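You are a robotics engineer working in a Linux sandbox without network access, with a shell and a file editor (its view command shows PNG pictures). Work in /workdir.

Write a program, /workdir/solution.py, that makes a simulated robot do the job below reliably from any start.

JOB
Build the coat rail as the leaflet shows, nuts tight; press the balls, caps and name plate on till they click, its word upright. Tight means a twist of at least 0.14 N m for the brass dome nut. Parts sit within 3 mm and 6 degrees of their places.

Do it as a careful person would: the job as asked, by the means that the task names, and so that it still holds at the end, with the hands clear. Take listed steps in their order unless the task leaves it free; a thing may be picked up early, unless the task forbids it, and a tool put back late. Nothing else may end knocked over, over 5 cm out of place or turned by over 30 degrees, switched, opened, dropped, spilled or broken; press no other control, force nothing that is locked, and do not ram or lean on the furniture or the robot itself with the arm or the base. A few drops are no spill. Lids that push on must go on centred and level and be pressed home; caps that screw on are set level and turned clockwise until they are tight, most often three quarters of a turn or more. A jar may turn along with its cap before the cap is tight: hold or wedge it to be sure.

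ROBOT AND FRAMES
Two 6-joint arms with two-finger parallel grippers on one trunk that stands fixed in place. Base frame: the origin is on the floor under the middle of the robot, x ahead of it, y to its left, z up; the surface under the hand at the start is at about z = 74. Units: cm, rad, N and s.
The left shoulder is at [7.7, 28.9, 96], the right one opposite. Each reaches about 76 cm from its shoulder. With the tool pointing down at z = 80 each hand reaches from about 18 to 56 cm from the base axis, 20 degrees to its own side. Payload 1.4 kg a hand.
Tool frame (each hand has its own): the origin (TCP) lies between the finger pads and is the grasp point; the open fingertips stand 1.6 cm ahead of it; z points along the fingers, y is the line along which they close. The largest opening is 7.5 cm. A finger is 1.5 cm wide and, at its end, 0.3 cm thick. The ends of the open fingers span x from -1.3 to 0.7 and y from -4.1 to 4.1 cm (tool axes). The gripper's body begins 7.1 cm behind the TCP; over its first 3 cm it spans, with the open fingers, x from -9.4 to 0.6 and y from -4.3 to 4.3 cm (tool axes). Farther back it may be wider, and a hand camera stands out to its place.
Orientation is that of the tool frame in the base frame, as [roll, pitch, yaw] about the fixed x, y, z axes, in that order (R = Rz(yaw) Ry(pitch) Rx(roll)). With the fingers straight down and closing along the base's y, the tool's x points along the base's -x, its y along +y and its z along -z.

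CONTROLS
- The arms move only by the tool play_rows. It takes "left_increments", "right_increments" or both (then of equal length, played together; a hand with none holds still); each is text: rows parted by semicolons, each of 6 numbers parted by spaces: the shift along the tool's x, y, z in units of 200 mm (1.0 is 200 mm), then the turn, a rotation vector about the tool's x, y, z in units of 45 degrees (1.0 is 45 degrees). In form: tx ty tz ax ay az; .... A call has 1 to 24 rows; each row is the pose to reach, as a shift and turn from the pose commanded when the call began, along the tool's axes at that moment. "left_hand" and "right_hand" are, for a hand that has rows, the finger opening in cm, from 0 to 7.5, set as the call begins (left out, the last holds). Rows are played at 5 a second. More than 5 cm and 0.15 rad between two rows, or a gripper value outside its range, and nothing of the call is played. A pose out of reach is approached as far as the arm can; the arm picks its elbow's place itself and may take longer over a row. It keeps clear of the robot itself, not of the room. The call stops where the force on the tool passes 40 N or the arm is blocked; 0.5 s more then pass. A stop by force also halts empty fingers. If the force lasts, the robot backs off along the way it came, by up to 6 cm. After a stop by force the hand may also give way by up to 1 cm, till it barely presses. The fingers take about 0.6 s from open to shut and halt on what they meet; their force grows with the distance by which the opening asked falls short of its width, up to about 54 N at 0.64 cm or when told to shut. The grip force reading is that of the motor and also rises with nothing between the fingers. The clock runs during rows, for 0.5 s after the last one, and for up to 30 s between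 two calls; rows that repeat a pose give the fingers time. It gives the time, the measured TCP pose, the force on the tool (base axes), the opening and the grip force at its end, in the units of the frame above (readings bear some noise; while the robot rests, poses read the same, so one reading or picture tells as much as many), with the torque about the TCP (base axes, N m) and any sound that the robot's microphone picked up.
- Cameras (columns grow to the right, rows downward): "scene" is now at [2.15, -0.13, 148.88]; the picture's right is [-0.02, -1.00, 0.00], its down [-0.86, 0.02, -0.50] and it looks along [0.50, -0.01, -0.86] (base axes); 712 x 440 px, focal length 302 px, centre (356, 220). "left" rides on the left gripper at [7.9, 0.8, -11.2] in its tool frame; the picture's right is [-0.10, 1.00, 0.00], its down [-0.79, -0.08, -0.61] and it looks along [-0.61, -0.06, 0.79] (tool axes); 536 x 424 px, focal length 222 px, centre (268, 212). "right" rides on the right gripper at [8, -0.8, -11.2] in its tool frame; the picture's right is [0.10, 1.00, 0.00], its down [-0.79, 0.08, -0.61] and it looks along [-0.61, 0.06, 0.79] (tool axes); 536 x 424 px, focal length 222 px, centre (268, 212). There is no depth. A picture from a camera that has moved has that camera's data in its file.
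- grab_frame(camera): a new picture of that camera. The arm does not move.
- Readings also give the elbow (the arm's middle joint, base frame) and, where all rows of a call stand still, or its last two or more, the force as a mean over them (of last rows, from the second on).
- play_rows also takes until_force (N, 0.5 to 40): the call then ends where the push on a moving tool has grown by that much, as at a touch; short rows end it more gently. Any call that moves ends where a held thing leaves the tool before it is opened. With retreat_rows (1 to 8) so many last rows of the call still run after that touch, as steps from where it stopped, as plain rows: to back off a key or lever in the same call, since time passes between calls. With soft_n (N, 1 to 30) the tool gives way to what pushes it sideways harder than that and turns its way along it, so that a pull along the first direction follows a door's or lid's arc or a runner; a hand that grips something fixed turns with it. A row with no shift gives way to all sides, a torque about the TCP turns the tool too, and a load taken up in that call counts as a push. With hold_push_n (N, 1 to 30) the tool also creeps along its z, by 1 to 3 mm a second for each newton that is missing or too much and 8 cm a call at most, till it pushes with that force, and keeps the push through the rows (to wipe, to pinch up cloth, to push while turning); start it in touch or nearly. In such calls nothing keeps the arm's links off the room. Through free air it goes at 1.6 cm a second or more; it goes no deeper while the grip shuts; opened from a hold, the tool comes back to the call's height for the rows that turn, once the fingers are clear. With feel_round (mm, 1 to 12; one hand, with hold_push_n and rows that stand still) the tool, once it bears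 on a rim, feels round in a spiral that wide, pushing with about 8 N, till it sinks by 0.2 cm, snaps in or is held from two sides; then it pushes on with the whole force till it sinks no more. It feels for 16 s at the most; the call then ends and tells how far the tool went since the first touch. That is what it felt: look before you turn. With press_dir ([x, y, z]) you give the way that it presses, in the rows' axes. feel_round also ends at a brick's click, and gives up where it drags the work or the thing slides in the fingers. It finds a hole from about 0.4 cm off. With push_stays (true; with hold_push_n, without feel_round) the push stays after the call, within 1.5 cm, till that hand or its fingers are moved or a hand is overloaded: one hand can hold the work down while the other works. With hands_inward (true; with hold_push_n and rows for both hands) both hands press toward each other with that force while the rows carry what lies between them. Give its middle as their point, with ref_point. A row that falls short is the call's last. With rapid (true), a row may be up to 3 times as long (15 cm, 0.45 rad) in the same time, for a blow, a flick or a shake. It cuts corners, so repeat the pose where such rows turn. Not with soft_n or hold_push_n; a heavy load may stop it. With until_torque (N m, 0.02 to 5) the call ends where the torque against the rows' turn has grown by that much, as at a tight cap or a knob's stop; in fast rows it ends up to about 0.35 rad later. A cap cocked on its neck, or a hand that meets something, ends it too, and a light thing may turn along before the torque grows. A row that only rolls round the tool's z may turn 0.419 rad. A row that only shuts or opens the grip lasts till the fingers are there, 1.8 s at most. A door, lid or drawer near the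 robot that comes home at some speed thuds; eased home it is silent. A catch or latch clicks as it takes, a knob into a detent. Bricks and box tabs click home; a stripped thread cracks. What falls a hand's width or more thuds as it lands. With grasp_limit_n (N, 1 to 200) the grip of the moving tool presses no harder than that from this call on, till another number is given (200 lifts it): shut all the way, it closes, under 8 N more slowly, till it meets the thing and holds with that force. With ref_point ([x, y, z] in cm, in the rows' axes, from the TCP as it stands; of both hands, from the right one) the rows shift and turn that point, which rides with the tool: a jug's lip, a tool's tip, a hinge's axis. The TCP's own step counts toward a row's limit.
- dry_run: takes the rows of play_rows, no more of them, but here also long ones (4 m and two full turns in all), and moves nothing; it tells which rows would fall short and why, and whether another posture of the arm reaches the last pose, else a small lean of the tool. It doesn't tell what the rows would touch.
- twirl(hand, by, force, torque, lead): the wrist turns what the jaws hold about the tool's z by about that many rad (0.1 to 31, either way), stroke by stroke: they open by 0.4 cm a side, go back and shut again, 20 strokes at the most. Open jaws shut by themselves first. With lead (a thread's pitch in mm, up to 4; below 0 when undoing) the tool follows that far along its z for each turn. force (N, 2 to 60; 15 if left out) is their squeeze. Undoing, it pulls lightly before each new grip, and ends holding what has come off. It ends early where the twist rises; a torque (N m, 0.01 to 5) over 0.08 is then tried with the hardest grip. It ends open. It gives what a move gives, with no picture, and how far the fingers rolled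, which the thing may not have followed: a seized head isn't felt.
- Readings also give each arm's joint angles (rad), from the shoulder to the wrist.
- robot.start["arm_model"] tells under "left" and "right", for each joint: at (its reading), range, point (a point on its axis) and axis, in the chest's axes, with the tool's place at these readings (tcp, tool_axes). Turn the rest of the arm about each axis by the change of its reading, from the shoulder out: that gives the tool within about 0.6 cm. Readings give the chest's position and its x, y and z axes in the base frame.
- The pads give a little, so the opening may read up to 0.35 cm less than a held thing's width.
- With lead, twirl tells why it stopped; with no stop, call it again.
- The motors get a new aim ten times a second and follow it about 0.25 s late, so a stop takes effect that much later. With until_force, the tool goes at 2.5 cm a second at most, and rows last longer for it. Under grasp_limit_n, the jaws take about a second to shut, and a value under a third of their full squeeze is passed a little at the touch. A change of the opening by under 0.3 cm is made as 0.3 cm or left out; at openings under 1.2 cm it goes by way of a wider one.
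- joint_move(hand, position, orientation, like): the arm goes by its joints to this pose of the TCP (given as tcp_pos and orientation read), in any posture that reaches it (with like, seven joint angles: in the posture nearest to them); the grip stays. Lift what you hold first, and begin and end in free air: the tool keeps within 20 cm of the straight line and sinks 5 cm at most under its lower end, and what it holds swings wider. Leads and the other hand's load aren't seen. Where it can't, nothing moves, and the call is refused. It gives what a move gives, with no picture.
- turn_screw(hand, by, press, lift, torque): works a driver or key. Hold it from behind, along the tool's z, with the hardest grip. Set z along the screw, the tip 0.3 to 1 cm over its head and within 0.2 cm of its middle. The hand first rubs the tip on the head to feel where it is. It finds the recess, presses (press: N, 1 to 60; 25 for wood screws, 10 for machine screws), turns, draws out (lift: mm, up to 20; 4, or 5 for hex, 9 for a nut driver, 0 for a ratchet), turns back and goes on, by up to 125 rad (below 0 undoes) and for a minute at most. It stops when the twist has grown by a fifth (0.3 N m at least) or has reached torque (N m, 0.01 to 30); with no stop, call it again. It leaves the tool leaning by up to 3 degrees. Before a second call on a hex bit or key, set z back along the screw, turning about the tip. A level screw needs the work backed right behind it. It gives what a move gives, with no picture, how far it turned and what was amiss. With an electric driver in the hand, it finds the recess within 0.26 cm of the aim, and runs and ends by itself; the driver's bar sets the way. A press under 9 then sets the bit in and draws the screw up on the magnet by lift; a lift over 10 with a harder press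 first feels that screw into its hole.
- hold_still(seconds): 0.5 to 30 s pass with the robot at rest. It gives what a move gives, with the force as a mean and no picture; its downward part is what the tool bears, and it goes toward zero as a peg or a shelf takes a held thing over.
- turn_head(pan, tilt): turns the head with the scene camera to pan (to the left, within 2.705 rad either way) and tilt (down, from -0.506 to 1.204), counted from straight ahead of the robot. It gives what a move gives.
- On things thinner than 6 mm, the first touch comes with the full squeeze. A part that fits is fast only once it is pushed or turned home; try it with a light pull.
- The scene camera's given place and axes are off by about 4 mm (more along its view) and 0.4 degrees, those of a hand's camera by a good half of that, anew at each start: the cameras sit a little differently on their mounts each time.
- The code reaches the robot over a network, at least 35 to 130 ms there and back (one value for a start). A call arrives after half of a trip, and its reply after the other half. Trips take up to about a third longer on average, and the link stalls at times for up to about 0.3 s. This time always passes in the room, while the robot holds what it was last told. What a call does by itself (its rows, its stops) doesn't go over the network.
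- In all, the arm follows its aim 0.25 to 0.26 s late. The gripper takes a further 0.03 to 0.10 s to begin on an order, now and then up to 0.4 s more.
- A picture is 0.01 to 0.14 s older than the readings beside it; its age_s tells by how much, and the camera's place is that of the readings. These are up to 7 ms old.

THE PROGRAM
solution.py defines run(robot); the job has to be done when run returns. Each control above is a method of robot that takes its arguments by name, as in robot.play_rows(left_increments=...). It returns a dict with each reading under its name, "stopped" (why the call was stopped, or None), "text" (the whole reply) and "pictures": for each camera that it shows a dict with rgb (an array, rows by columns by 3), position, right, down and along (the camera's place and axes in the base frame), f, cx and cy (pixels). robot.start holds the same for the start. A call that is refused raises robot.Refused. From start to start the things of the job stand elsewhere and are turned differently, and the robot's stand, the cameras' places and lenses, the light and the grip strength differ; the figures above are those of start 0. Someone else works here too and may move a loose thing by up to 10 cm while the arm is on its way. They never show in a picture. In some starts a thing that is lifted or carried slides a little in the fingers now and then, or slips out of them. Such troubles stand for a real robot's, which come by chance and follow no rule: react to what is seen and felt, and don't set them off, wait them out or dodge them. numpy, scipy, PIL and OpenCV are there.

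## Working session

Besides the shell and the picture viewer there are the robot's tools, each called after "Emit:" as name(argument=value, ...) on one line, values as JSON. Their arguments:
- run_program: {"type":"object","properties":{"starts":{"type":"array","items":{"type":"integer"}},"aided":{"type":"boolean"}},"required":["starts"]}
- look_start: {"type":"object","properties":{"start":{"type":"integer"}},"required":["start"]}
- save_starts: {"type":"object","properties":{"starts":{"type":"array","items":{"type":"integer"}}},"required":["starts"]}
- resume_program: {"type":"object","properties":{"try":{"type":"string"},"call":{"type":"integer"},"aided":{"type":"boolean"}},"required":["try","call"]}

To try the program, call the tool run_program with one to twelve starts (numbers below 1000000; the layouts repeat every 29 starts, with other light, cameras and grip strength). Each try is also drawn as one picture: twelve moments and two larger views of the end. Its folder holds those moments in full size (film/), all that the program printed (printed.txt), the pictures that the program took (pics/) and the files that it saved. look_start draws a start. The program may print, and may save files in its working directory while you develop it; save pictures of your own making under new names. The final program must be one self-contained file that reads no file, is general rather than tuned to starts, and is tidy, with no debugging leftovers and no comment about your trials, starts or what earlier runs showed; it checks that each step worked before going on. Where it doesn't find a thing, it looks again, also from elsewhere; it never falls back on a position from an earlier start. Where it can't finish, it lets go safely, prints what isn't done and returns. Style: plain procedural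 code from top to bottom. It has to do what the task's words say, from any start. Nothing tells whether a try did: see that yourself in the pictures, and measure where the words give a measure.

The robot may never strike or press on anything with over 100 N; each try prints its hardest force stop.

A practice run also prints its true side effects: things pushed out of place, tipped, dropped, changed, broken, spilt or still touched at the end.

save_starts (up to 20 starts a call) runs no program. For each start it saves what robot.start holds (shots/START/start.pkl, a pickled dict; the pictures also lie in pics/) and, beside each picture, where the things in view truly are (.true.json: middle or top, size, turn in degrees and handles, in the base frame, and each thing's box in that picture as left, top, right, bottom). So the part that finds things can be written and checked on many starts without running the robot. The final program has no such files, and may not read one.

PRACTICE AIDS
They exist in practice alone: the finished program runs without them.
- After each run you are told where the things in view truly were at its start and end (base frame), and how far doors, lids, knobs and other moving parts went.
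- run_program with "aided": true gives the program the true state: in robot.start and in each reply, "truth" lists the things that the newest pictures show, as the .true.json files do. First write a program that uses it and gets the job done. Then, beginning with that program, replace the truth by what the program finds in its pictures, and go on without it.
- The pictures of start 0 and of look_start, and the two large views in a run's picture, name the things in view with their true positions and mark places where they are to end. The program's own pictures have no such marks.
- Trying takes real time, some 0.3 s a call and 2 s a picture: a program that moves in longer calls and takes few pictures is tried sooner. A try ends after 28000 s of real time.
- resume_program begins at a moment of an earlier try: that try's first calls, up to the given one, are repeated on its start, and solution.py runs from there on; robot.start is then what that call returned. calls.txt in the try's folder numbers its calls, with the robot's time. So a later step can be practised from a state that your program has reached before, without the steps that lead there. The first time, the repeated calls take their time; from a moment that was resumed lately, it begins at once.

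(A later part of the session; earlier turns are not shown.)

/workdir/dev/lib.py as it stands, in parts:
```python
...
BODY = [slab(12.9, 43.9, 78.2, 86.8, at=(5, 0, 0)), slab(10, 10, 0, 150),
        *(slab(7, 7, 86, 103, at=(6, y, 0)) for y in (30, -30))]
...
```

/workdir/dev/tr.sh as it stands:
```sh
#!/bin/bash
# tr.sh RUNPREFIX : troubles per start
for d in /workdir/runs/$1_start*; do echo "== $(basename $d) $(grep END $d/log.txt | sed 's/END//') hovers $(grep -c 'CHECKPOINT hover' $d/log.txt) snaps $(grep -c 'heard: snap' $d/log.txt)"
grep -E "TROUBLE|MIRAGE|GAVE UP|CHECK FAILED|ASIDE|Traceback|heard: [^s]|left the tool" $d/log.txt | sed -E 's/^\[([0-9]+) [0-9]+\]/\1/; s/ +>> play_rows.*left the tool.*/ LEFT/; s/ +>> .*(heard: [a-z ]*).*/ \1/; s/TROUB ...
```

Emit:
run_program(starts=[1,2,3,4,5,6,7,8,11,12,13,14], aided=true)

```text
start 1: the program ran to its end; ended at 2387 s after 1466 calls; force stops 0; side effects: none; picture: runs/032_start1/film.png
truly, at the start (base frame, cm): red back plate middle [36.9, 14.2, 75.7], turned -93.0 degrees; swan neck hook middle [34.2, 42.4, 77.3], turned 47.0 degrees; yellow back plate middle [37.6, 28.2, 75.7], turned -93.0 degrees; swan neck hook middle [38.9, 63.1, 77.3], turned 2.0 degrees; green back plate middle [36.5, 7.2, 75.7], turned -93.0 degrees; swan neck hook middle [37.3, 51.4, 77.3], turned -136.0 degrees; blue back plate middle [37.2, 21.2, 75.7], turned -93.0 degrees; swan neck hook middle [56.9, 51.5, 77.3], turned -177.0 degrees; brass dome nut middle [45.8, 12.0, 74.9], turned 116.0 degrees; white ball middle [51.5, -29.0, 75.0], turned 72.0 degrees; brass dome nut middle [30.5, -8.6, 74.9], turned -130.0 degrees; white ball middle [56.9, -5.1, 75.0], turned -17.0 degrees; brass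 dome nut middle [39.8, -4.6, 74.9], turned 73.0 degrees; white ball middle [41.2, -26.9, 75.0], turned 115.0 degrees; brass dome nut middle [43.0, 7.2, 74.9], turned -142.0 degrees; white ball middle [69.7, -10.9, 75.0], turned -158.0 degrees
truly, at the end (base frame, cm): red back plate middle [54.6, 34.5, 76.8], turned -89.0 degrees; swan neck hook middle [53.1, 26.5, 80.3], turned -91.0 degrees; yellow back plate middle [54.7, 26.6, 76.8], turned -91.0 degrees; swan neck hook middle [53.1, 5.6, 80.3], turned -91.0 degrees; green back plate middle [54.6, 13.5, 76.8], turned -90.0 degrees; swan neck hook middle [53.1, 13.5, 80.3], turned -89.0 degrees; blue back plate middle [54.6, 5.5, 76.8], turned -90.0 degrees; swan neck hook middle [53.1, 34.5, 80.3], turned -91.0 degrees; brass dome nut middle [55.9, 34.5, 78.3], turned 129.0 degrees; white ball middle [51.5, 5.6, 84.0], turned 92.0 degrees; white ball middle [51.5, 34.5, 84.0], turned 65.0 degrees; white ball middle [51.5, 13.5, 84.0], turned -102.0 degrees; brass dome nut middle [55.9, 26.5, 78.3], turned -84.0 degrees; white ball middle [51.5, 26.5, 84.0], turned 52.0 degrees; copper cover cap middle [54.0, 0.8, 77.2], turned 50.0 degrees; copper cover cap middle [54.1, 39.2, 77.2], turned -82.0 degrees
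failed [('name', 0)]

start 2: the program ran to its end; ended at 3162 s after 1965 calls; force stops 0; side effects: none; picture: runs/032_start2/film.png
truly, at the start (base frame, cm): red back plate middle [27.7, 26.7, 75.7], turned -91.0 degrees; swan neck hook middle [64.2, 68.9, 77.3], turned -170.0 degrees; yellow back plate middle [27.9, 40.7, 75.7], turned -91.0 degrees; swan neck hook middle [44.0, 61.0, 77.3], turned -21.0 degrees; green back plate middle [27.6, 19.7, 75.7], turned -91.0 degrees; swan neck hook middle [29.0, 49.3, 77.3], turned -85.0 degrees; blue back plate middle [27.8, 33.7, 75.7], turned -91.0 degrees; swan neck hook middle [55.1, 66.6, 77.3], turned -78.0 degrees; brass dome nut middle [34.4, -11.3, 74.9], turned -39.0 degrees; white ball middle [27.2, -4.1, 75.0], turned 124.0 degrees; white ball middle [31.1, 5.0, 75.1], turned 64.0 degrees; brass dome nut middle [25.5, 0.9, 74.9], turned -132.0 degrees; white ball middle [44.8, -7.3, 76.0], turned 173.0 degrees; brass dome nut middle [52.9, -5.5, 75.7], turned 98.0 degrees; white ball middle [21.0, -3.1, 75.0], turned 64.0 degrees; copper cover cap middle [49.6, -13.3, 76.3], turned -110.0 degrees
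truly, at the end (base frame, cm): red back plate middle [44.6, 44.5, 76.8], turned -90.0 degrees; swan neck hook middle [43.1, 15.5, 80.3], turned -90.0 degrees; yellow back plate middle [44.6, 36.5, 76.8], turned -89.0 degrees; swan neck hook middle [43.1, 44.5, 80.3], turned -90.0 degrees; green back plate middle [44.6, 23.6, 76.8], turned -91.0 degrees; swan neck hook middle [43.1, 23.5, 80.3], turned -89.0 degrees; blue back plate middle [44.6, 15.5, 76.8], turned -90.0 degrees; swan neck hook middle [43.1, 36.6, 80.3], turned -92.0 degrees; brass dome nut middle [45.8, 23.5, 78.3], turned -45.0 degrees; white ball middle [41.5, 36.6, 84.0], turned -176.0 degrees; brass dome nut middle [19.1, 21.9, 74.9], turned -130.0 degrees; white ball middle [41.5, 44.5, 84.0], turned -93.0 degrees; brass dome nut middle [45.8, 44.5, 78.3], turned -9.0 degrees; white ball middle [41.4, 23.5, 84.0], turned 131.0 degrees; brass dome nut middle [45.8, 36.5, 78.3], turned 131.0 degrees; white ball middle [21.0, -3.1, 75.0], turned 64.0 degrees
failed [('nut', 3)]

start 3: the program ran to its end; ended at 4719 s after 3280 calls; force stops 3, the hardest at 43 N; side effects: none; picture: runs/032_start3/film.png
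truly, at the start (base frame, cm): red back plate middle [34.4, 26.1, 75.7], turned -92.0 degrees; swan neck hook middle [35.0, 58.3, 77.3], turned -82.0 degrees; yellow back plate middle [34.9, 40.1, 75.7], turned -92.0 degrees; green back plate middle [34.2, 19.1, 75.7], turned -92.0 degrees; swan neck hook middle [31.9, 49.9, 77.3], turned -58.0 degrees; blue back plate middle [34.6, 33.1, 75.7], turned -92.0 degrees; swan neck hook middle [58.8, 57.7, 77.3], turned 3.0 degrees; brass dome nut middle [36.3, -23.3, 74.9], turned 174.0 degrees; white ball middle [26.6, -5.3, 75.0], turned -32.0 degrees; brass dome nut middle [44.9, -2.3, 75.7], turned 127.0 degrees; white ball middle [51.3, -21.5, 75.0], turned 38.0 degrees; brass dome nut middle [30.6, 5.4, 74.9], turned -149.0 degrees; white ball middle [59.1, 24.7, 75.0], turned 120.0 degrees; brass dome nut middle [31.1, 0.1, 74.9], turned -44.0 degrees; white ball middle [59.1, 10.1, 75.0], turned -117.0 degrees; copper cover cap middle [46.6, -14.4, 76.3], turned -91.0 degrees
truly, at the end (base frame, cm): red back plate middle [46.1, 31.2, 76.8], turned -48.0 degrees; swan neck hook middle [58.9, 14.4, 80.3], turned -46.0 degrees; yellow back plate middle [51.4, 25.2, 76.8], turned -49.0 degrees; swan neck hook middle [64.2, 8.5, 80.3], turned -49.0 degrees; green back plate middle [60.0, 15.5, 76.8], turned -48.0 degrees; swan neck hook middle [50.3, 24.2, 80.3], turned -48.0 degrees; blue back plate middle [65.3, 9.5, 76.8], turned -47.0 degrees; swan neck hook middle [45.0, 30.2, 80.3], turned -49.0 degrees; brass dome nut middle [66.2, 10.3, 78.9], turned 26.0 degrees; white ball middle [26.6, -5.3, 75.0], turned -32.0 degrees; brass dome nut middle [60.9, 16.3, 78.3], turned -78.0 degrees; white ball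 middle [51.3, -21.5, 75.0], turned 38.0 degrees; brass dome nut middle [47.0, 32.0, 78.3], turned 42.0 degrees; white ball middle [62.7, 27.0, 75.0], turned 91.0 degrees; brass dome nut middle [52.3, 26.0, 78.3], turned 107.0 degrees; white ball middle [58.6, 6.7, 75.0], turned 24.0 degrees
failed [('nut', 3), ('ball', 0), ('ball', 1), ('ball', 2), ('cap', 0), ('cap', 1), ('name', 0)]

start 4: the program ran to its end; ended at 2364 s after 1632 calls; force stops 0; side effects: none; picture: runs/032_start4/film.png
truly, at the start (base frame, cm): red back plate middle [38.4, 28.7, 75.7], turned -90.0 degrees; swan neck hook middle [35.6, 55.3, 77.3], turned -6.0 degrees; yellow back plate middle [38.4, 42.7, 75.7], turned -90.0 degrees; swan neck hook middle [51.3, 58.9, 77.3], turned -28.0 degrees; green back plate middle [38.4, 21.7, 75.7], turned -90.0 degrees; swan neck hook middle [57.6, 70.8, 77.3], turned 165.0 degrees; blue back plate middle [38.4, 35.7, 75.7], turned -90.0 degrees; swan neck hook middle [43.5, 73.1, 77.3], turned -71.0 degrees; brass dome nut middle [30.7, 23.5, 74.9], turned 69.0 degrees; white ball middle [65.5, 4.5, 75.0], turned 158.0 degrees; brass dome nut middle [34.7, 11.0, 74.9], turned 73.0 degrees; white ball middle [43.5, 13.0, 75.0], turned 17.0 degrees; brass dome nut middle [42.9, -17.8, 74.9], turned -76.0 degrees; white ball middle [65.1, -15.5, 75.0], turned 76.0 degrees; brass dome nut middle [64.2, 8.9, 74.9], turned -95.0 degrees; white ball middle [51.4, -21.3, 75.0], turned -140.0 degrees
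truly, at the end (base frame, cm): red back plate middle [54.6, 39.6, 76.8], turned -90.0 degrees; swan neck hook middle [53.2, 31.6, 80.3], turned -90.0 degrees; yellow back plate middle [54.6, 31.6, 76.8], turned -91.0 degrees; swan neck hook middle [53.2, 39.5, 80.3], turned -91.0 degrees; green back plate middle [54.7, 18.6, 76.8], turned -91.0 degrees; swan neck hook middle [53.1, 18.5, 80.3], turned -89.0 degrees; blue back plate middle [54.6, 10.5, 76.8], turned -91.0 degrees; swan neck hook middle [53.1, 10.5, 80.3], turned -88.0 degrees; brass dome nut middle [55.9, 39.5, 78.3], turned -129.0 degrees; white ball middle [51.5, 31.6, 84.0], turned 168.0 degrees; brass dome nut middle [55.9, 18.5, 78.3], turned -153.0 degrees; white ball middle [51.6, 39.6, 84.0], turned 77.0 degrees; white ball middle [51.5, 18.5, 84.0], turned 94.0 degrees; brass dome nut middle [55.9, 31.5, 78.3], turned 112.0 degrees; white ball middle [51.5, 10.4, 84.0], turned -99.0 degrees; copper cover cap middle [54.1, 5.8, 77.2], turned -63.0 degrees
failed []

start 5: the program ran to its end; ended at 3902 s after 2380 calls; force stops 0; side effects: none; picture: runs/032_start5/film.png
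truly, at the start (base frame, cm): red back plate middle [29.2, 15.9, 75.7], turned -87.0 degrees; swan neck hook middle [48.1, 46.0, 77.3], turned 71.0 degrees; yellow back plate middle [28.6, 29.8, 75.7], turned -87.0 degrees; swan neck hook middle [55.4, 22.6, 77.3], turned 40.0 degrees; green back plate middle [29.6, 8.9, 75.7], turned -87.0 degrees; swan neck hook middle [59.9, 44.7, 77.3], turned -93.0 degrees; blue back plate middle [28.9, 22.9, 75.7], turned -87.0 degrees; swan neck hook middle [30.7, 42.6, 77.3], turned 10.0 degrees; brass dome nut middle [26.8, -28.1, 74.9], turned -165.0 degrees; white ball middle [19.4, 5.5, 75.0], turned 136.0 degrees; brass dome nut middle [20.1, -11.4, 74.9], turned -146.0 degrees; white ball middle [26.4, -20.9, 75.0], turned 142.0 degrees; brass dome nut middle [39.1, -16.4, 76.1], turned 180.0 degrees; white ball middle [32.1, -10.2, 75.0], turned -50.0 degrees; brass dome nut middle [28.5, 0.0, 74.8], turned 42.0 degrees; white ball middle [27.5, -9.7, 75.0], turned -169.0 degrees
truly, at the end (base frame, cm): red back plate middle [44.6, 29.5, 76.8], turned -90.0 degrees; swan neck hook middle [43.1, 21.5, 80.3], turned -89.0 degrees; yellow back plate middle [44.6, 21.5, 76.8], turned -90.0 degrees; swan neck hook middle [43.1, 29.5, 80.3], turned -89.0 degrees; green back plate middle [44.6, 8.5, 76.8], turned -90.0 degrees; swan neck hook middle [43.1, 0.6, 80.3], turned -90.0 degrees; blue back plate middle [44.6, 0.5, 76.8], turned -90.0 degrees; swan neck hook middle [43.1, 8.5, 80.3], turned -90.0 degrees; brass dome nut middle [45.8, 21.5, 78.3], turned -75.0 degrees; white ball middle [19.4, 5.5, 75.0], turned 136.0 degrees; brass dome nut middle [45.8, 8.5, 78.3], turned -106.0 degrees; white ball middle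 [41.5, 8.5, 84.0], turned -28.0 degrees; brass dome nut middle [45.8, 0.5, 78.3], turned 130.0 degrees; white ball middle [41.5, 29.5, 84.0], turned -71.0 degrees; brass dome nut middle [45.8, 29.5, 78.3], turned -104.0 degrees; white ball middle [41.5, 21.5, 84.0], turned -119.0 degrees
failed [('ball', 3)]

start 6: the program ran to its end; ended at 3015 s after 2243 calls; force stops 0; side effects: none; picture: runs/032_start6/film.png
truly, at the start (base frame, cm): red back plate middle [29.8, 30.5, 75.7], turned -87.0 degrees; swan neck hook middle [37.9, 63.0, 77.3], turned 147.0 degrees; yellow back plate middle [29.1, 44.4, 75.7], turned -87.0 degrees; swan neck hook middle [28.9, 59.3, 77.3], turned -93.0 degrees; green back plate middle [30.1, 23.5, 75.7], turned -87.0 degrees; swan neck hook middle [29.6, 53.1, 77.3], turned 83.0 degrees; blue back plate middle [29.5, 37.5, 75.7], turned -87.0 degrees; swan neck hook middle [62.5, 75.8, 77.3], turned -113.0 degrees; brass dome nut middle [30.4, -1.4, 74.9], turned 1.0 degrees; white ball middle [31.1, -15.7, 75.0], turned 48.0 degrees; brass dome nut middle [53.2, -17.3, 74.9], turned -37.0 degrees; white ball middle [61.6, -13.5, 75.2], turned 66.0 degrees; brass dome nut middle [29.2, 17.9, 75.1], turned 84.0 degrees; white ball middle [40.2, 28.5, 75.0], turned -22.0 degrees; brass dome nut middle [31.9, 2.8, 74.9], turned 91.0 degrees; white ball middle [62.9, -6.2, 75.0], turned 126.0 degrees
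truly, at the end (base frame, cm): red back plate middle [49.6, 44.6, 76.8], turned -89.0 degrees; swan neck hook middle [48.1, 44.5, 80.3], turned -89.0 degrees; yellow back plate middle [49.7, 36.5, 76.8], turned -90.0 degrees; swan neck hook middle [48.2, 23.6, 80.3], turned -90.0 degrees; green back plate middle [49.7, 23.6, 76.8], turned -89.0 degrees; swan neck hook middle [48.1, 36.5, 80.3], turned -90.0 degrees; blue back plate middle [49.6, 15.5, 76.8], turned -91.0 degrees; swan neck hook middle [48.1, 15.5, 80.3], turned -90.0 degrees; brass dome nut middle [50.9, 23.5, 78.3], turned 79.0 degrees; white ball middle [46.5, 15.5, 84.0], turned 167.0 degrees; brass dome nut middle [50.9, 15.5, 78.3], turned 122.0 degrees; white ball middle [46.5, 36.5, 84.0], turned 166.0 degrees; brass dome nut middle [50.9, 44.5, 78.3], turned 115.0 degrees; white ball middle [46.5, 44.4, 84.0], turned -52.0 degrees; brass dome nut middle [50.9, 36.5, 78.3], turned 132.0 degrees; white ball middle [46.6, 23.6, 84.0], turned 105.0 degrees
failed []

start 7: the program ran to its end; ended at 2595 s after 1664 calls; force stops 0; side effects: none; picture: runs/032_start7/film.png
truly, at the start (base frame, cm): red back plate middle [28.5, 17.9, 75.7], turned -92.0 degrees; swan neck hook middle [25.1, 44.2, 77.3], turned -77.0 degrees; yellow back plate middle [28.9, 31.9, 75.7], turned -92.0 degrees; green back plate middle [28.2, 10.9, 75.7], turned -92.0 degrees; blue back plate middle [28.7, 24.9, 75.7], turned -92.0 degrees; swan neck hook middle [69.2, 56.2, 77.3], turned -119.0 degrees; brass dome nut middle [57.6, 5.0, 74.9], turned 109.0 degrees; white ball middle [38.3, -25.3, 75.0], turned -137.0 degrees; brass dome nut middle [44.2, -22.6, 74.9], turned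 -114.0 degrees; white ball middle [30.1, -6.1, 75.0], turned -49.0 degrees; brass dome nut middle [53.9, -15.6, 75.7], turned 78.0 degrees; white ball middle [40.2, -8.1, 76.0], turned 111.0 degrees; brass dome nut middle [28.9, 15.0, 75.4], turned 143.0 degrees; white ball middle [57.9, -1.9, 75.0], turned -68.0 degrees; copper cover cap middle [46.1, -15.3, 76.3], turned -87.0 degrees; copper cover cap middle [51.2, -3.8, 76.3], turned -87.0 degrees
truly, at the end (base frame, cm): red back plate middle [44.6, 39.6, 76.8], turned -90.0 degrees; swan neck hook middle [43.1, 39.6, 80.3], turned -90.0 degrees; yellow back plate middle [44.6, 31.5, 76.8], turned -90.0 degrees; swan neck hook middle [43.1, 18.6, 80.3], turned -93.0 degrees; green back plate middle [44.6, 18.5, 76.8], turned -90.0 degrees; swan neck hook middle [43.1, 10.5, 80.3], turned -90.0 degrees; blue back plate middle [44.6, 10.5, 76.8], turned -90.0 degrees; swan neck hook middle [43.1, 31.6, 80.3], turned -90.0 degrees; brass dome nut middle [45.8, 39.5, 78.3], turned 171.0 degrees; white ball middle [41.5, 18.7, 84.0], turned -146.0 degrees; brass dome nut middle [45.8, 31.5, 78.3], turned 20.0 degrees; white ball middle [41.5, 31.6, 84.0], turned -59.0 degrees; white ball middle [41.5, 10.5, 84.0], turned -35.0 degrees; brass dome nut middle [45.8, 18.5, 78.3], turned 147.0 degrees; white ball middle [41.5, 39.6, 84.0], turned -48.0 degrees; copper cover cap middle [44.0, 5.8, 77.2], turned -3.0 degrees
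failed []

start 8: the program ran to its end; ended at 2602 s after 1628 calls; force stops 0; side effects: none; picture: runs/032_start8/film.png
truly, at the start (base frame, cm): red back plate middle [32.0, 28.9, 75.7], turned -92.0 degrees; swan neck hook middle [31.3, 56.5, 77.3], turned -29.0 degrees; yellow back plate middle [32.6, 42.9, 75.7], turned -92.0 degrees; swan neck hook middle [40.6, 65.4, 77.3], turned -124.0 degrees; green back plate middle [31.7, 21.9, 75.7], turned -92.0 degrees; blue back plate middle [32.3, 35.9, 75.7], turned -92.0 degrees; swan neck hook middle [55.5, 61.1, 77.3], turned 60.0 degrees; brass dome nut middle [51.7, -4.7, 75.7], turned -30.0 degrees; white ball middle [40.5, -19.6, 75.0], turned 28.0 degrees; brass dome nut middle [47.8, -18.2, 74.9], turned -9.0 degrees; white ball middle [61.7, -2.4, 75.0], turned 162.0 degrees; brass dome nut middle [64.7, 7.9, 74.8], turned -59.0 degrees; white ball middle [25.9, 3.9, 75.0], turned -101.0 degrees; brass dome nut middle [27.6, -2.0, 74.9], turned -78.0 degrees; white ball middle [39.5, 22.3, 75.0], turned 73.0 degrees; copper cover cap middle [47.8, -11.8, 76.3], turned -88.0 degrees
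truly, at the end (base frame, cm): red back plate middle [49.6, 44.5, 76.8], turned -90.0 degrees; swan neck hook middle [48.1, 44.4, 80.3], turned -89.0 degrees; yellow back plate middle [49.6, 36.5, 76.8], turned -90.0 degrees; swan neck hook middle [48.1, 23.4, 80.3], turned -88.0 degrees; green back plate middle [49.5, 23.5, 76.8], turned -90.0 degrees; swan neck hook middle [48.1, 15.5, 80.3], turned -91.0 degrees; blue back plate middle [49.5, 15.5, 76.8], turned -90.0 degrees; swan neck hook middle [48.1, 36.5, 80.3], turned -93.0 degrees; brass dome nut middle [50.8, 36.5, 78.3], turned -14.0 degrees; white ball middle [46.4, 15.5, 84.0], turned 46.0 degrees; brass dome nut middle [50.8, 15.5, 78.3], turned 31.0 degrees; white ball middle [46.5, 23.4, 84.0], turned -94.0 degrees; brass dome nut middle [50.8, 44.5, 78.3], turned -1.0 degrees; white ball middle [46.4, 36.6, 84.0], turned -31.0 degrees; brass dome nut middle [50.8, 23.5, 78.3], turned 22.0 degrees; white ball middle [46.4, 44.4, 84.0], turned 63.0 degrees
failed [('name', 0)]

start 11: the program ran to its end; ended at 2655 s after 1638 calls; force stops 0; side effects: none; picture: runs/032_start11/film.png
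truly, at the start (base frame, cm): red back plate middle [32.8, 14.7, 75.7], turned -92.0 degrees; swan neck hook middle [55.9, 53.1, 77.3], turned -99.0 degrees; yellow back plate middle [33.2, 28.7, 75.7], turned -92.0 degrees; swan neck hook middle [45.9, 64.0, 77.3], turned 33.0 degrees; green back plate middle [32.5, 7.7, 75.7], turned -92.0 degrees; swan neck hook middle [35.3, 61.9, 77.3], turned 90.0 degrees; blue back plate middle [33.0, 21.7, 75.7], turned -92.0 degrees; swan neck hook middle [42.9, 49.8, 77.3], turned 15.0 degrees; brass dome nut middle [47.9, -7.0, 74.9], turned 146.0 degrees; white ball middle [58.7, -0.1, 75.0], turned -68.0 degrees; brass dome nut middle [64.3, -7.0, 74.9], turned 157.0 degrees; white ball middle [25.8, 0.0, 75.0], turned 15.0 degrees; brass dome nut middle [30.7, -2.8, 75.8], turned -57.0 degrees; white ball middle [32.8, -10.6, 75.0], turned 109.0 degrees; brass dome nut middle [35.0, -21.5, 74.8], turned -100.0 degrees; white ball middle [29.9, 1.8, 75.1], turned 156.0 degrees
truly, at the end (base frame, cm): red back plate middle [49.6, 34.5, 76.8], turned -91.0 degrees; swan neck hook middle [48.1, 26.4, 80.3], turned -89.0 degrees; yellow back plate middle [49.6, 26.4, 76.8], turned -90.0 degrees; swan neck hook middle [48.1, 13.5, 80.3], turned -89.0 degrees; green back plate middle [49.6, 13.4, 76.8], turned -90.0 degrees; swan neck hook middle [48.1, 5.5, 80.3], turned -90.0 degrees; blue back plate middle [49.6, 5.5, 76.8], turned -90.0 degrees; swan neck hook middle [48.1, 34.5, 80.3], turned -91.0 degrees; brass dome nut middle [50.8, 34.5, 78.3], turned -125.0 degrees; white ball middle [46.5, 26.4, 84.0], turned -128.0 degrees; brass dome nut middle [50.8, 26.5, 78.3], turned 9.0 degrees; white ball middle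 [46.5, 13.5, 84.0], turned 126.0 degrees; white ball middle [46.5, 5.5, 84.0], turned 162.0 degrees; brass dome nut middle [50.8, 13.5, 78.3], turned -78.0 degrees; white ball middle [46.5, 34.5, 84.0], turned 105.0 degrees; copper cover cap middle [49.0, 0.8, 77.2], turned 17.0 degrees
failed []

start 12: the program ran to its end; ended at 2824 s after 2072 calls; force stops 1, the hardest at 40 N; side effects: none; picture: runs/032_start12/film.png
truly, at the start (base frame, cm): red back plate middle [31.5, 27.2, 75.7], turned -89.0 degrees; swan neck hook middle [33.5, 65.0, 77.3], turned 29.0 degrees; yellow back plate middle [31.1, 41.2, 75.7], turned -89.0 degrees; swan neck hook middle [54.3, 59.6, 77.3], turned 94.0 degrees; green back plate middle [31.6, 20.2, 75.7], turned -89.0 degrees; swan neck hook middle [31.3, 76.9, 77.3], turned 96.0 degrees; blue back plate middle [31.3, 34.2, 75.7], turned -89.0 degrees; swan neck hook middle [45.0, 67.8, 77.3], turned 10.0 degrees; brass dome nut middle [50.3, 4.6, 74.9], turned 136.0 degrees; white ball middle [61.2, -12.0, 75.9], turned -62.0 degrees; brass dome nut middle [50.7, -19.4, 74.9], turned 8.0 degrees; white ball middle [41.7, -3.0, 75.9], turned 109.0 degrees; brass dome nut middle [29.3, -15.3, 74.9], turned 37.0 degrees; white ball middle [57.5, 23.7, 75.0], turned -113.0 degrees; brass dome nut middle [31.4, -5.2, 74.9], turned -4.0 degrees; white ball middle [39.7, 25.4, 75.0], turned 8.0 degrees
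truly, at the end (base frame, cm): red back plate middle [49.6, 44.5, 76.8], turned -90.0 degrees; swan neck hook middle [48.1, 23.5, 80.3], turned -90.0 degrees; yellow back plate middle [49.7, 36.5, 76.8], turned -90.0 degrees; swan neck hook middle [48.1, 44.5, 80.3], turned -90.0 degrees; green back plate middle [49.6, 23.5, 76.8], turned -91.0 degrees; swan neck hook middle [48.1, 15.6, 80.3], turned -91.0 degrees; blue back plate middle [49.6, 15.5, 76.8], turned -90.0 degrees; swan neck hook middle [48.2, 36.6, 80.3], turned -93.0 degrees; brass dome nut middle [50.8, 44.5, 78.3], turned -109.0 degrees; white ball middle [46.5, 15.6, 84.0], turned 118.0 degrees; brass dome nut middle [50.8, 23.5, 78.3], turned 165.0 degrees; white ball middle [46.5, 23.5, 84.0], turned 160.0 degrees; brass dome nut middle [50.8, 15.5, 78.3], turned -94.0 degrees; white ball middle [46.5, 36.7, 84.0], turned -94.0 degrees; brass dome nut middle [50.8, 36.5, 78.3], turned 174.0 degrees; white ball middle [46.5, 44.5, 84.0], turned 49.0 degrees
failed []

start 13: the program ran to its end; ended at 3362 s after 2613 calls; force stops 0; side effects: none; picture: runs/032_start13/film.png
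truly, at the start (base frame, cm): red back plate middle [30.9, 21.3, 75.7], turned -89.0 degrees; swan neck hook middle [39.3, 45.0, 77.3], turned 164.0 degrees; yellow back plate middle [30.6, 35.3, 75.7], turned -89.0 degrees; swan neck hook middle [30.5, 69.2, 77.3], turned -46.0 degrees; green back plate middle [31.0, 14.3, 75.7], turned -89.0 degrees; swan neck hook middle [70.0, 53.3, 77.3], turned -84.0 degrees; blue back plate middle [30.8, 28.3, 75.7], turned -89.0 degrees; swan neck hook middle [47.5, 55.6, 77.3], turned 19.0 degrees; brass dome nut middle [36.3, 12.9, 75.1], turned -46.0 degrees; white ball middle [36.4, -30.7, 75.0], turned 10.0 degrees; brass dome nut middle [26.1, -4.8, 74.9], turned -23.0 degrees; white ball middle [34.4, -0.2, 75.0], turned 111.0 degrees; brass dome nut middle [36.4, 3.9, 74.9], turned -169.0 degrees; white ball middle [29.6, 2.4, 75.0], turned 25.0 degrees; brass dome nut middle [47.1, -4.4, 75.3], turned -160.0 degrees; white ball middle [34.6, -16.3, 75.9], turned 40.0 degrees
truly, at the end (base frame, cm): red back plate middle [49.6, 34.5, 76.8], turned -90.0 degrees; swan neck hook middle [48.1, 34.5, 80.3], turned -90.0 degrees; yellow back plate middle [49.7, 26.5, 76.8], turned -91.0 degrees; swan neck hook middle [48.1, 13.4, 80.3], turned -90.0 degrees; green back plate middle [49.7, 13.5, 76.8], turned -90.0 degrees; swan neck hook middle [48.2, 5.5, 80.3], turned -90.0 degrees; blue back plate middle [49.7, 5.5, 76.8], turned -90.0 degrees; swan neck hook middle [48.1, 26.4, 80.3], turned -89.0 degrees; brass dome nut middle [50.9, 34.5, 78.3], turned -46.0 degrees; white ball middle [46.6, 5.5, 84.0], turned 9.0 degrees; brass dome nut middle [50.8, 5.5, 78.3], turned 49.0 degrees; white ball middle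 [46.5, 26.4, 84.0], turned -179.0 degrees; brass dome nut middle [50.9, 26.5, 78.3], turned -97.0 degrees; white ball middle [46.5, 34.5, 84.0], turned 135.0 degrees; brass dome nut middle [50.9, 13.5, 78.3], turned -139.0 degrees; white ball middle [46.5, 13.4, 84.0], turned 49.0 degrees
failed []

start 14: the program ran to its end; ended at 2475 s after 1527 calls; force stops 0; side effects: none; picture: runs/032_start14/film.png
truly, at the start (base frame, cm): red back plate middle [33.7, 16.0, 75.7], turned -92.0 degrees; swan neck hook middle [40.9, 44.4, 77.3], turned 131.0 degrees; yellow back plate middle [34.1, 30.0, 75.7], turned -92.0 degrees; swan neck hook middle [53.8, 46.2, 77.3], turned -160.0 degrees; green back plate middle [33.5, 9.0, 75.7], turned -92.0 degrees; swan neck hook middle [62.9, 32.1, 77.3], turned -162.0 degrees; blue back plate middle [33.9, 23.0, 75.7], turned -92.0 degrees; swan neck hook middle [49.1, 61.7, 77.3], turned -151.0 degrees; brass dome nut middle [40.9, -8.2, 75.1], turned 100.0 degrees; white ball middle [33.5, -25.8, 75.0], turned 108.0 degrees; brass dome nut middle [25.1, -0.8, 74.9], turned 110.0 degrees; white ball middle [30.7, -12.3, 75.0], turned -57.0 degrees; brass dome nut middle [55.3, -9.8, 74.9], turned -38.0 degrees; white ball middle [31.4, -7.8, 75.1], turned 149.0 degrees; brass dome nut middle [59.3, 10.9, 74.9], turned 162.0 degrees; white ball middle [25.3, -14.0, 75.0], turned 137.0 degrees
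truly, at the end (base frame, cm): red back plate middle [49.5, 29.5, 76.8], turned -90.0 degrees; swan neck hook middle [48.1, 8.6, 80.3], turned -92.0 degrees; yellow back plate middle [49.6, 21.5, 76.8], turned -90.0 degrees; swan neck hook middle [48.1, 21.5, 80.3], turned -89.0 degrees; green back plate middle [49.6, 8.5, 76.8], turned -90.0 degrees; swan neck hook middle [48.1, 29.6, 80.3], turned -93.0 degrees; blue back plate middle [49.6, 0.5, 76.8], turned -90.0 degrees; swan neck hook middle [48.1, 0.5, 80.3], turned -89.0 degrees; brass dome nut middle [50.8, 21.5, 78.3], turned 44.0 degrees; white ball middle [46.5, 0.4, 84.0], turned -41.0 degrees; white ball middle [46.5, 21.5, 84.0], turned -76.0 degrees; brass dome nut middle [50.8, 8.5, 78.3], turned 73.0 degrees; white ball middle [46.5, 29.7, 84.0], turned 44.0 degrees; brass dome nut middle [50.8, 29.5, 78.3], turned -63.0 degrees; white ball middle [46.4, 8.6, 84.0], turned -112.0 degrees; copper cover cap middle [49.0, -4.2, 77.2], turned -136.0 degrees
failed []
```

```bash
cd /workdir
dev/tr.sh 032 | cut -c1-1500
```

```text
== 032_start1 [1466 2387]  cpu 128 real 4403 hovers 18 snaps 6
1346 a name cannot be gripped;1362 a name cannot be gripped;1378 a name cannot be gripped;1395 a name cannot be gripped;1411 a name cannot be gripped;1429 a name cannot be gripped;1446 a name cannot be gripped;1463 a name cannot be gripped;1464 GAVE UP name 0 a name cannot be gripped;
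== 032_start11 [1638 2655]  cpu 183 real 4528 hovers 19 snaps 7
745 LEFT;750 the nut has slipped;858 MIRAGE a nut is not where it was seen;876 MIRAGE a nut is not where it was seen;917 no loose nut is to be seen;977 no loose nut is to be seen;992 MIRAGE a nut is not where it was seen;1022 MIRAGE a nut is not where it was seen;1028 MIRAGE a nut is not where it was seen;1034 MIRAGE a nut is not where it was seen;1040 MIRAGE a nut is not where it was seen;1067 no loose nut is to be seen;
== 032_start12 [2072 2824]  cpu 166 real 5592 hovers 27 snaps 7
932 LEFT;936 the nut has slipped;953 MIRAGE a nut is not where it was seen;1802 a name does not go on;1839 LEFT;1841 the name has slipped;
== 032_start13 [2613 3362]  cpu 162 real 6309 hovers 34 snaps 7
261 LEFT;262 the plate has slipped;460 LEFT;467 the hook has slipped;593 LEFT;593 the arm was stopped on its way;1560 a name does not go on;1802 a name does not go on;2037 a name does not go on;2273 a name does not go on;2498 a name does not go on;
== 032_start14 [1527 2475]  cpu 146 real 4606 hovers 19 snaps 7
577 a nut has moved;
== 032_start2 [1965 3162]  cpu 226 real 4825 hovers 18 snaps 6
175 ASIDE nut [27.79 17.219 75.45 ];181 a nut is not where it was seen;453 there is no room to put a hook down;722 a nut has come off;865 MIRAGE a nut is not where it was seen;875 MIRAGE a place cannot be looked at;921 no loose nut is to be seen;950 MIRAGE a nut is not where it was seen;968 MIRAGE a nut is not where it was seen;998 no loose nut is to be seen;1015 MIRAGE a nut is not where it was seen;1045 MIRAGE a nut is not where it was seen;1070 no loose nut is to be seen;1088 MIRAGE a nut is not where it was seen;1112 MIRAGE a nut is not where it was seen;1149 no loose nut is to be seen;1165 MIRAGE a nut is not where it was seen;1184 MIRAGE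 a place cannot be looked at;1213 MIRAGE a nut is not where it was seen;1226 no loose nut is to be seen;1244 MIRAGE a nut is not where it was seen;1273 MIRAGE a nut is not where it was seen;1301 no loose nut is to be seen;1316 MIRAGE a nut is not where it was seen;1347 MIRAGE a nut is not where it was seen;1373 no loose nut is to be seen;1390 MIRAGE a nut is not where it was seen;1440 no loose nut is to be seen;1441 GAVE UP nut 3 no loose nut is to be seen;
== 032_start3 [3280 4719]  cpu 274 real 7173 hovers 27 snaps 0
370 the plate is not held fit for its seat;1003 a hook does not go on;1287 a hook does not go on;1533 the hook does not sit in its place;1825 a nut has come off;1843 a nut has moved;2020 a nut does not go on;2022 in recover the arm was stopped on its way;2076 MIRAGE a nut is not where it was seen;2082 MIRAGE a nut is not where it was seen;2088 MIRAGE a nut is not where it was seen;2171 a nut has come off;2201 a nut has come off;2224 the arm was stopped on its way;2243 the rail cannot be made out;2262 the rail cannot be made out;2283 the rail cannot be made out;2302 the rail cannot be made out;2303 GAVE UP nut 3 the rail cannot be made out;2331 the rail cannot be made out;2350 the rail cannot be made out;2369 the rail cannot be made out;2389 the rail cannot be made out;2408 the rail cannot be made out;2427 the rail cannot be made out;2446 the rail cannot be made out;2466 the rail cannot be made out;2467 GAVE UP ball 0 the rail cannot be made out;2494 the rail cannot be made out;2513 the rail cannot be made out;2532 the rail cannot be made out;2551 the rail cannot be made out;2570 the rail cannot be made out;2589 the rail cannot be made out;2608 the rail cannot be made out;2627 the rail cannot be made out;2628 GAVE UP ball 1 the rail cannot be made out;2655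 the rail cannot be made out;2674 the rail cannot be made out;2693 the rail cannot be made out;2712 the rail cannot be made out;2731 the rail cannot be made out;2750 the rail cannot be made out;2769 the rail cannot be made ou
== 032_start4 [1632 2364]  cpu 125 real 4734 hovers 23 snaps 7
1177 a ball does not snap in;
== 032_start5 [2380 3902]  cpu 243 real 5326 hovers 19 snaps 6
739 MIRAGE a nut is not where it was seen;1235 MIRAGE a ball is not where it was seen;1241 MIRAGE a ball is not where it was seen;1247 MIRAGE a ball is not where it was seen;1253 MIRAGE a ball is not where it was seen;1261 MIRAGE a ball is not where it was seen;1271 MIRAGE a ball is not where it was seen;1279 MIRAGE a ball is not where it was seen;1332 no loose ball is to be seen;1349 MIRAGE a ball is not where it was seen;1355 MIRAGE a ball is not where it was seen;1361 MIRAGE a ball is not where it was seen;1367 MIRAGE a ball is not where it was seen;1398 MIRAGE a ball is not where it was seen;1405 MIRAGE a ball is not where it was seen;1413 MIRAGE a ball is not where it was seen;1421 MIRAGE a ball is not where it was seen;1430 MIRAGE a ball is not where it was seen;1447 MIRAGE a ball is not where it was seen;1463 no loose ball is to be seen;1478 MIRAGE a ball is not where it was seen;1484 MIRAGE a ball is not where it was seen;1491 MIRAGE a ball is not where it was seen;1497 MIRAGE a ball is not where it was seen;1520 MIRAGE a ball is not where it was seen;1529 MIRAGE a ball is not where it was seen;1541 MIRAGE a ball is not where it was seen;1547 MIRAGE a ball is not where it was seen;1553 MIRAGE a ball is not where it was seen;1566 MIRAGE a ball is not where it was seen;1573 MIRAGE a ball is not where it was seen;1582 MIRAGE a ball is not where it was seen;1600 no loose ball is to be seen;1618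 MIRAGE a ball is not where it was seen;1624 MIRAGE a ball is not where it was 
== 032_start6 [2243 3015]  cpu 174 real 5669 hovers 32 snaps 7
564 a hook cannot be gripped;589 there is no room to put a hook down;614 MIRAGE a hook is not where it was seen;614 MIRAGE a place cannot be looked at;1730 a name does not go on;1953 a name does not go on;2175 a name does not go on;
== 032_start7 [1664 2595]  cpu 138 real 4529 hovers 21 snaps 7
76 ASIDE nut [28.841 14.813 75.415];546 MIRAGE a nut is not where it was seen;678 MIRAGE a nut is not where it was seen;783 MIRAGE a nut is not where it was seen;896 MIRAGE a nut is not where it was seen;1134 a ball has moved;1159 a ball is not where it was seen;1394 LEFT;1395 the cap has slipped;
== 032_start8 [1628 2602]  cpu 169 real 4662 hovers 20 snaps 6
303 LEFT;308 the hook has slipped;337 LEFT;337 the arm was stopped on its way;843 a nut has come off;991 a nut has moved;1283 a ball does not snap in;1507 a name cannot be gripped;1524 a name cannot be gripped;1540 a name cannot be gripped;1558 a name cannot be gripped;1574 a name cannot be gripped;1591 a name cannot be gripped;1607 a name cannot be gripped;1625 a name cannot be gripped;1626 GAVE UP name 0 a name cannot be gripped;
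```

```bash
cd /workdir; grep -n "   rail\|CHECKPOINT\|stopped\|>> " runs/032_start3/log.txt | awk -F'[][ ]' '$2>0' | sed -E 's/^[0-9]+://; s/ cpu.*//; s/([0-9]\.[0-9]{2})[0-9]/\1/g; s/  +/ /g' | awk '{c=substr($1,2)+0} c>300&&c<2245' | grep -v "until_torque': 0.\(14\|2\)" | cut -c1-170 | head -90
```

```text
[317 434] CHECKPOINT hover plate 3 call 317
[383 505] rail [-0.05 -0.10 -0.15] 0.00 [0.27 0.35 0.53] [-1.45 1.61 -3.60]
[474 750] rail [ 0.17 0.06 -0.13] 0.00 [0.54 0.07 0.13] [ 2.68 -6.36 2.73]
[493 770] CHECKPOINT hover plate 3 call 493
[513 791] rail [ 0.02 -0.12 -0.16] 0.00 [0.25 0.31 0.60] [ 5.09 -2.64 -4.56 ]
[513 791] CHECKPOINT done plate 3 call 513
[547 852] rail [ 0.16 0.15 -0.04] 0.00 [0.65 0.38 0.38] [ 1.10 0.23 -2.30]
[574 872] CHECKPOINT hover hook 0 call 574
[593 891] rail [ 0.13 0.21 -0.05] 0.00 [0.38 0.49 0.51] [-3.16 3.56 -2.87]
[593 891] CHECKPOINT done hook 0 call 593
[607 921] rail [ 0.10 0.05 -0.03] 0.00 [0.51 0.20 0.35] [-1.95 -3.80 3.94]
[624 938] CHECKPOINT hover hook 1 call 624
[643 960] rail [ 0.21 0.07 -0.16] -0.00 [0.36 0.31 0.32] [ 3.13 0.34 -2.81]
[643 960] CHECKPOINT done hook 1 call 643
[700 1054] rail [ 0.20 -0.04 -0.14 ] -0.00 [0.60 0.44 0.57] [ 3.12 -3.61 2.09]
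[716 1070] CHECKPOINT hover hook 2 call 716
[734 1088] rail [ 0.22 -0.01 -0.16] 0.00 [0.44 0.46 0.36] [-1.67 -0.33 1.32]
[734 1088] CHECKPOINT done hook 2 call 734
[768 1148] rail [ 0.12 -0.13 -0.10] 0.00 [0.64 0.56 0.64] [-0.96 -3.35 2.35]
[794 1176] CHECKPOINT hover hook 3 call 794
[866 1236] CHECKPOINT hover hook 3 call 866
[947 1302] CHECKPOINT hover hook 3 call 947
[1019 1381] rail [ 0.30 -0.02 -0.09] 0.00 [0.60 0.53 0.13 ] [-0.57 4.80 -4.70]
[1034 1413] rail [ 0.25 -0.25 -0.06] 0.00 [0.57 0.61 0.69] [-4.57 0.76 2.41]
[1068 1441] CHECKPOINT hover hook 3 call 1068
[1147 1504] CHECKPOINT hover hook 3 call 1147
[1231 1574] CHECKPOINT hover hook 3 call 1231
[1304 1652] rail [ 0.11 -0.22 -0.13 ] 0.00 [0.58 0.57 0.37] [-6.01 0.52 4.59]
[1319 1680] rail [ 0.03 -0.09 -0.08] 0.00 [0.46 0.55 0.56] [-0.14 3.14 -5.32]
[1343 1702] CHECKPOINT hover hook 3 call 1343
[1422 1765] CHECKPOINT hover hook 3 call 1422
[1504 1831] CHECKPOINT hover hook 3 call 1504
[1520 1849] rail [ 0.39 -0.11 0.14] -0.00 [0.42 0.69 0.36] [-0.52 1.45 0.53]
[1527 1862] rail [ 0.10 -0.27 -0.17 ] 0.00 [0.65 0.43 0.54] [ 0.51 3.82 -4.69]
[1533 1870] rail [ 0.07 -0.15 -0.15] 0.00 [0.66 0.53 0.40] [-2.86 -5.94 5.58]
[1540 1879] rail [ 0.26 -0.31 -0.26] 0.00 [0.53 0.65 0.43] [-0.91 1.49 -3.6 ]
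[1584 1965] rail [ 0.09 -0.12 0.01] 0.00 [0.38 0.52 0.31] [-2.02 1.22 -1.11]
[1600 1982] CHECKPOINT hover hook 3 call 1600
[1621 2012] rail [ 0.32 -0.07 -0.07] -0.00 [0.59 0.32 0.45] [ 3.83 -2.00 -0.02]
[1621 2012] CHECKPOINT done hook 3 call 1621
[1635 2041] rail [0.08 0.11 0.01 ] 0.00 [0.60 0.41 0.33] [-0.03 6.20 -6.58]
[1653 2064] CHECKPOINT hover nut 0 call 1653
[1702 2203] rail [ 0.24 0.18 -0.03 ] -0.00 [0.44 0.42 0.31] [-3.96 0.71 4.7 ]
[1702 2203] CHECKPOINT done nut 0 call 1702
[1716 2233] rail [ 0.21 0.02 -0.06] 0.00 [0.46 0.3 0.20] [ 1.70 -0.88 -3.46]
[1733 2254] CHECKPOINT hover nut 1 call 1733
[1782 2389] rail [ 0.26 -0.07 -0.15] 0.00 [0.50 0.44 0.22] [ 0.30 -4.13 3.66]
[1782 2389] CHECKPOINT done nut 1 call 1782
[1798 2417] rail [ 0.31 0.04 -0.03] -0.00 [0.29 0.50 0.26] [-1.42 -2.85 4.49 ]
[1815 2436] CHECKPOINT hover nut 2 call 1815
[1832 2461] rail [ 0.15 -0.16 -0.02] 0.00 [0.52 0.49 0.27] [ 0.61 -6.56 3.49]
[1841 2477] rail [ 0.16 -0.03 -0.17 ] 0.00 [0.36 0.37 0.28] [-1.16 -2.97 3.69]
[1850 2490] rail [0.15 0.04 0.01] 0.00 [0.03 0.04 0.53] [-1.35 2.05 -1.52]
[1856 2498] rail [ 0.26 -0.15 -0.22 ] 0.00 [0.26 0.38 0.55 ] [-0.24 -4. 3.43 ]
[1864 2516] rail [ 0.30 -0.08 -0.11] -0.00 [0.52 0.24 0.39] [-1.79 -1.38 4.92]
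[1914 2648] rail [ 0.11 0.05 -0.20] 0.00 [0.33 0.3 0.53] [-4.40 -3.03 4.76]
[1914 2648] CHECKPOINT done nut 2 call 1914
[1952 2716] rail [ 0.20 -0.15 -0.13] 0.00 [0.52 0.44 0.5 ] [-0.68 2.55 -4.46]
[1970 2738] CHECKPOINT hover nut 3 call 1970
[1996 2760] CHECKPOINT hover nut 3 call 1996
[2013 2780] CHECKPOINT hover nut 3 call 2013
[2022 2791] >> play_rows {} ['stopped in row 14 (left hand): the force on the tool passed its limit at 43 N (the readings are from after the stop); the commanded pose is 
[2022 2795] TROUBLE in recover the arm was stopped on its way
[2067 2838] rail [0.38 0.06 0.44] -0.00 [0.25 0.33 0.41] [ 3.41 -0.25 0.06]
[2111 2936] rail [-0.14 -0.3 0.06] 0.01 [0.30 0.16 0.23] [ 1.51 -10.00 1.94 ]
[2144 2962] CHECKPOINT hover nut 3 call 2144
[2162 2982] CHECKPOINT hover nut 3 call 2162
[2166 2984] >> play_rows {'until_torque': 0.3} ['stopped in row 16 (left hand): the torque grew by the amount asked; the commanded pose is now the measured one']
[2178 3007] rail [0.38 0.18 0.28 ] -0.01 [0.02 0.24 0.23] [3.66 1.78 0.16]
[2186 3024] rail [-0.06 -0.15 0.44 ] 0.01 [0.33 0.27 0.21] [-2.58 2.09 -3.69]
[2194 3032] >> play_rows {'until_torque': 0.3} ['stopped in row 7 (left hand): the torque grew by the amount asked; the commanded pose is now the measured one']
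[2208 3056] rail [ 0.32 -0.08 0.45] 0.00 [0.02 0.18 0.40] [-3.35 2.77 -1.20]
[2224 3081] >> play_rows {} ['stopped in row 9 (left hand): the force on the tool passed its limit at 43 N (the readings are from after the stop); the commanded pose is n
[2224 3084] TROUBLE the arm was stopped on its way
[2231 3095] rail [-0.14 -0.01 0.02] 0.00 [0.02 0.03 0.03] [-1.43 0.00 0.63]
[2237 3102] rail [ 0.10 -0.03 0.1 ] 0.00 [0.02 0.02 0.02] [ 0.83 -0.09 -0.82]
[2243 3115] rail [-0.11 -0.02 -0.00] 0.00 [0.02 0.03 0.02] [ 0.38 -0.34 0.14]
```

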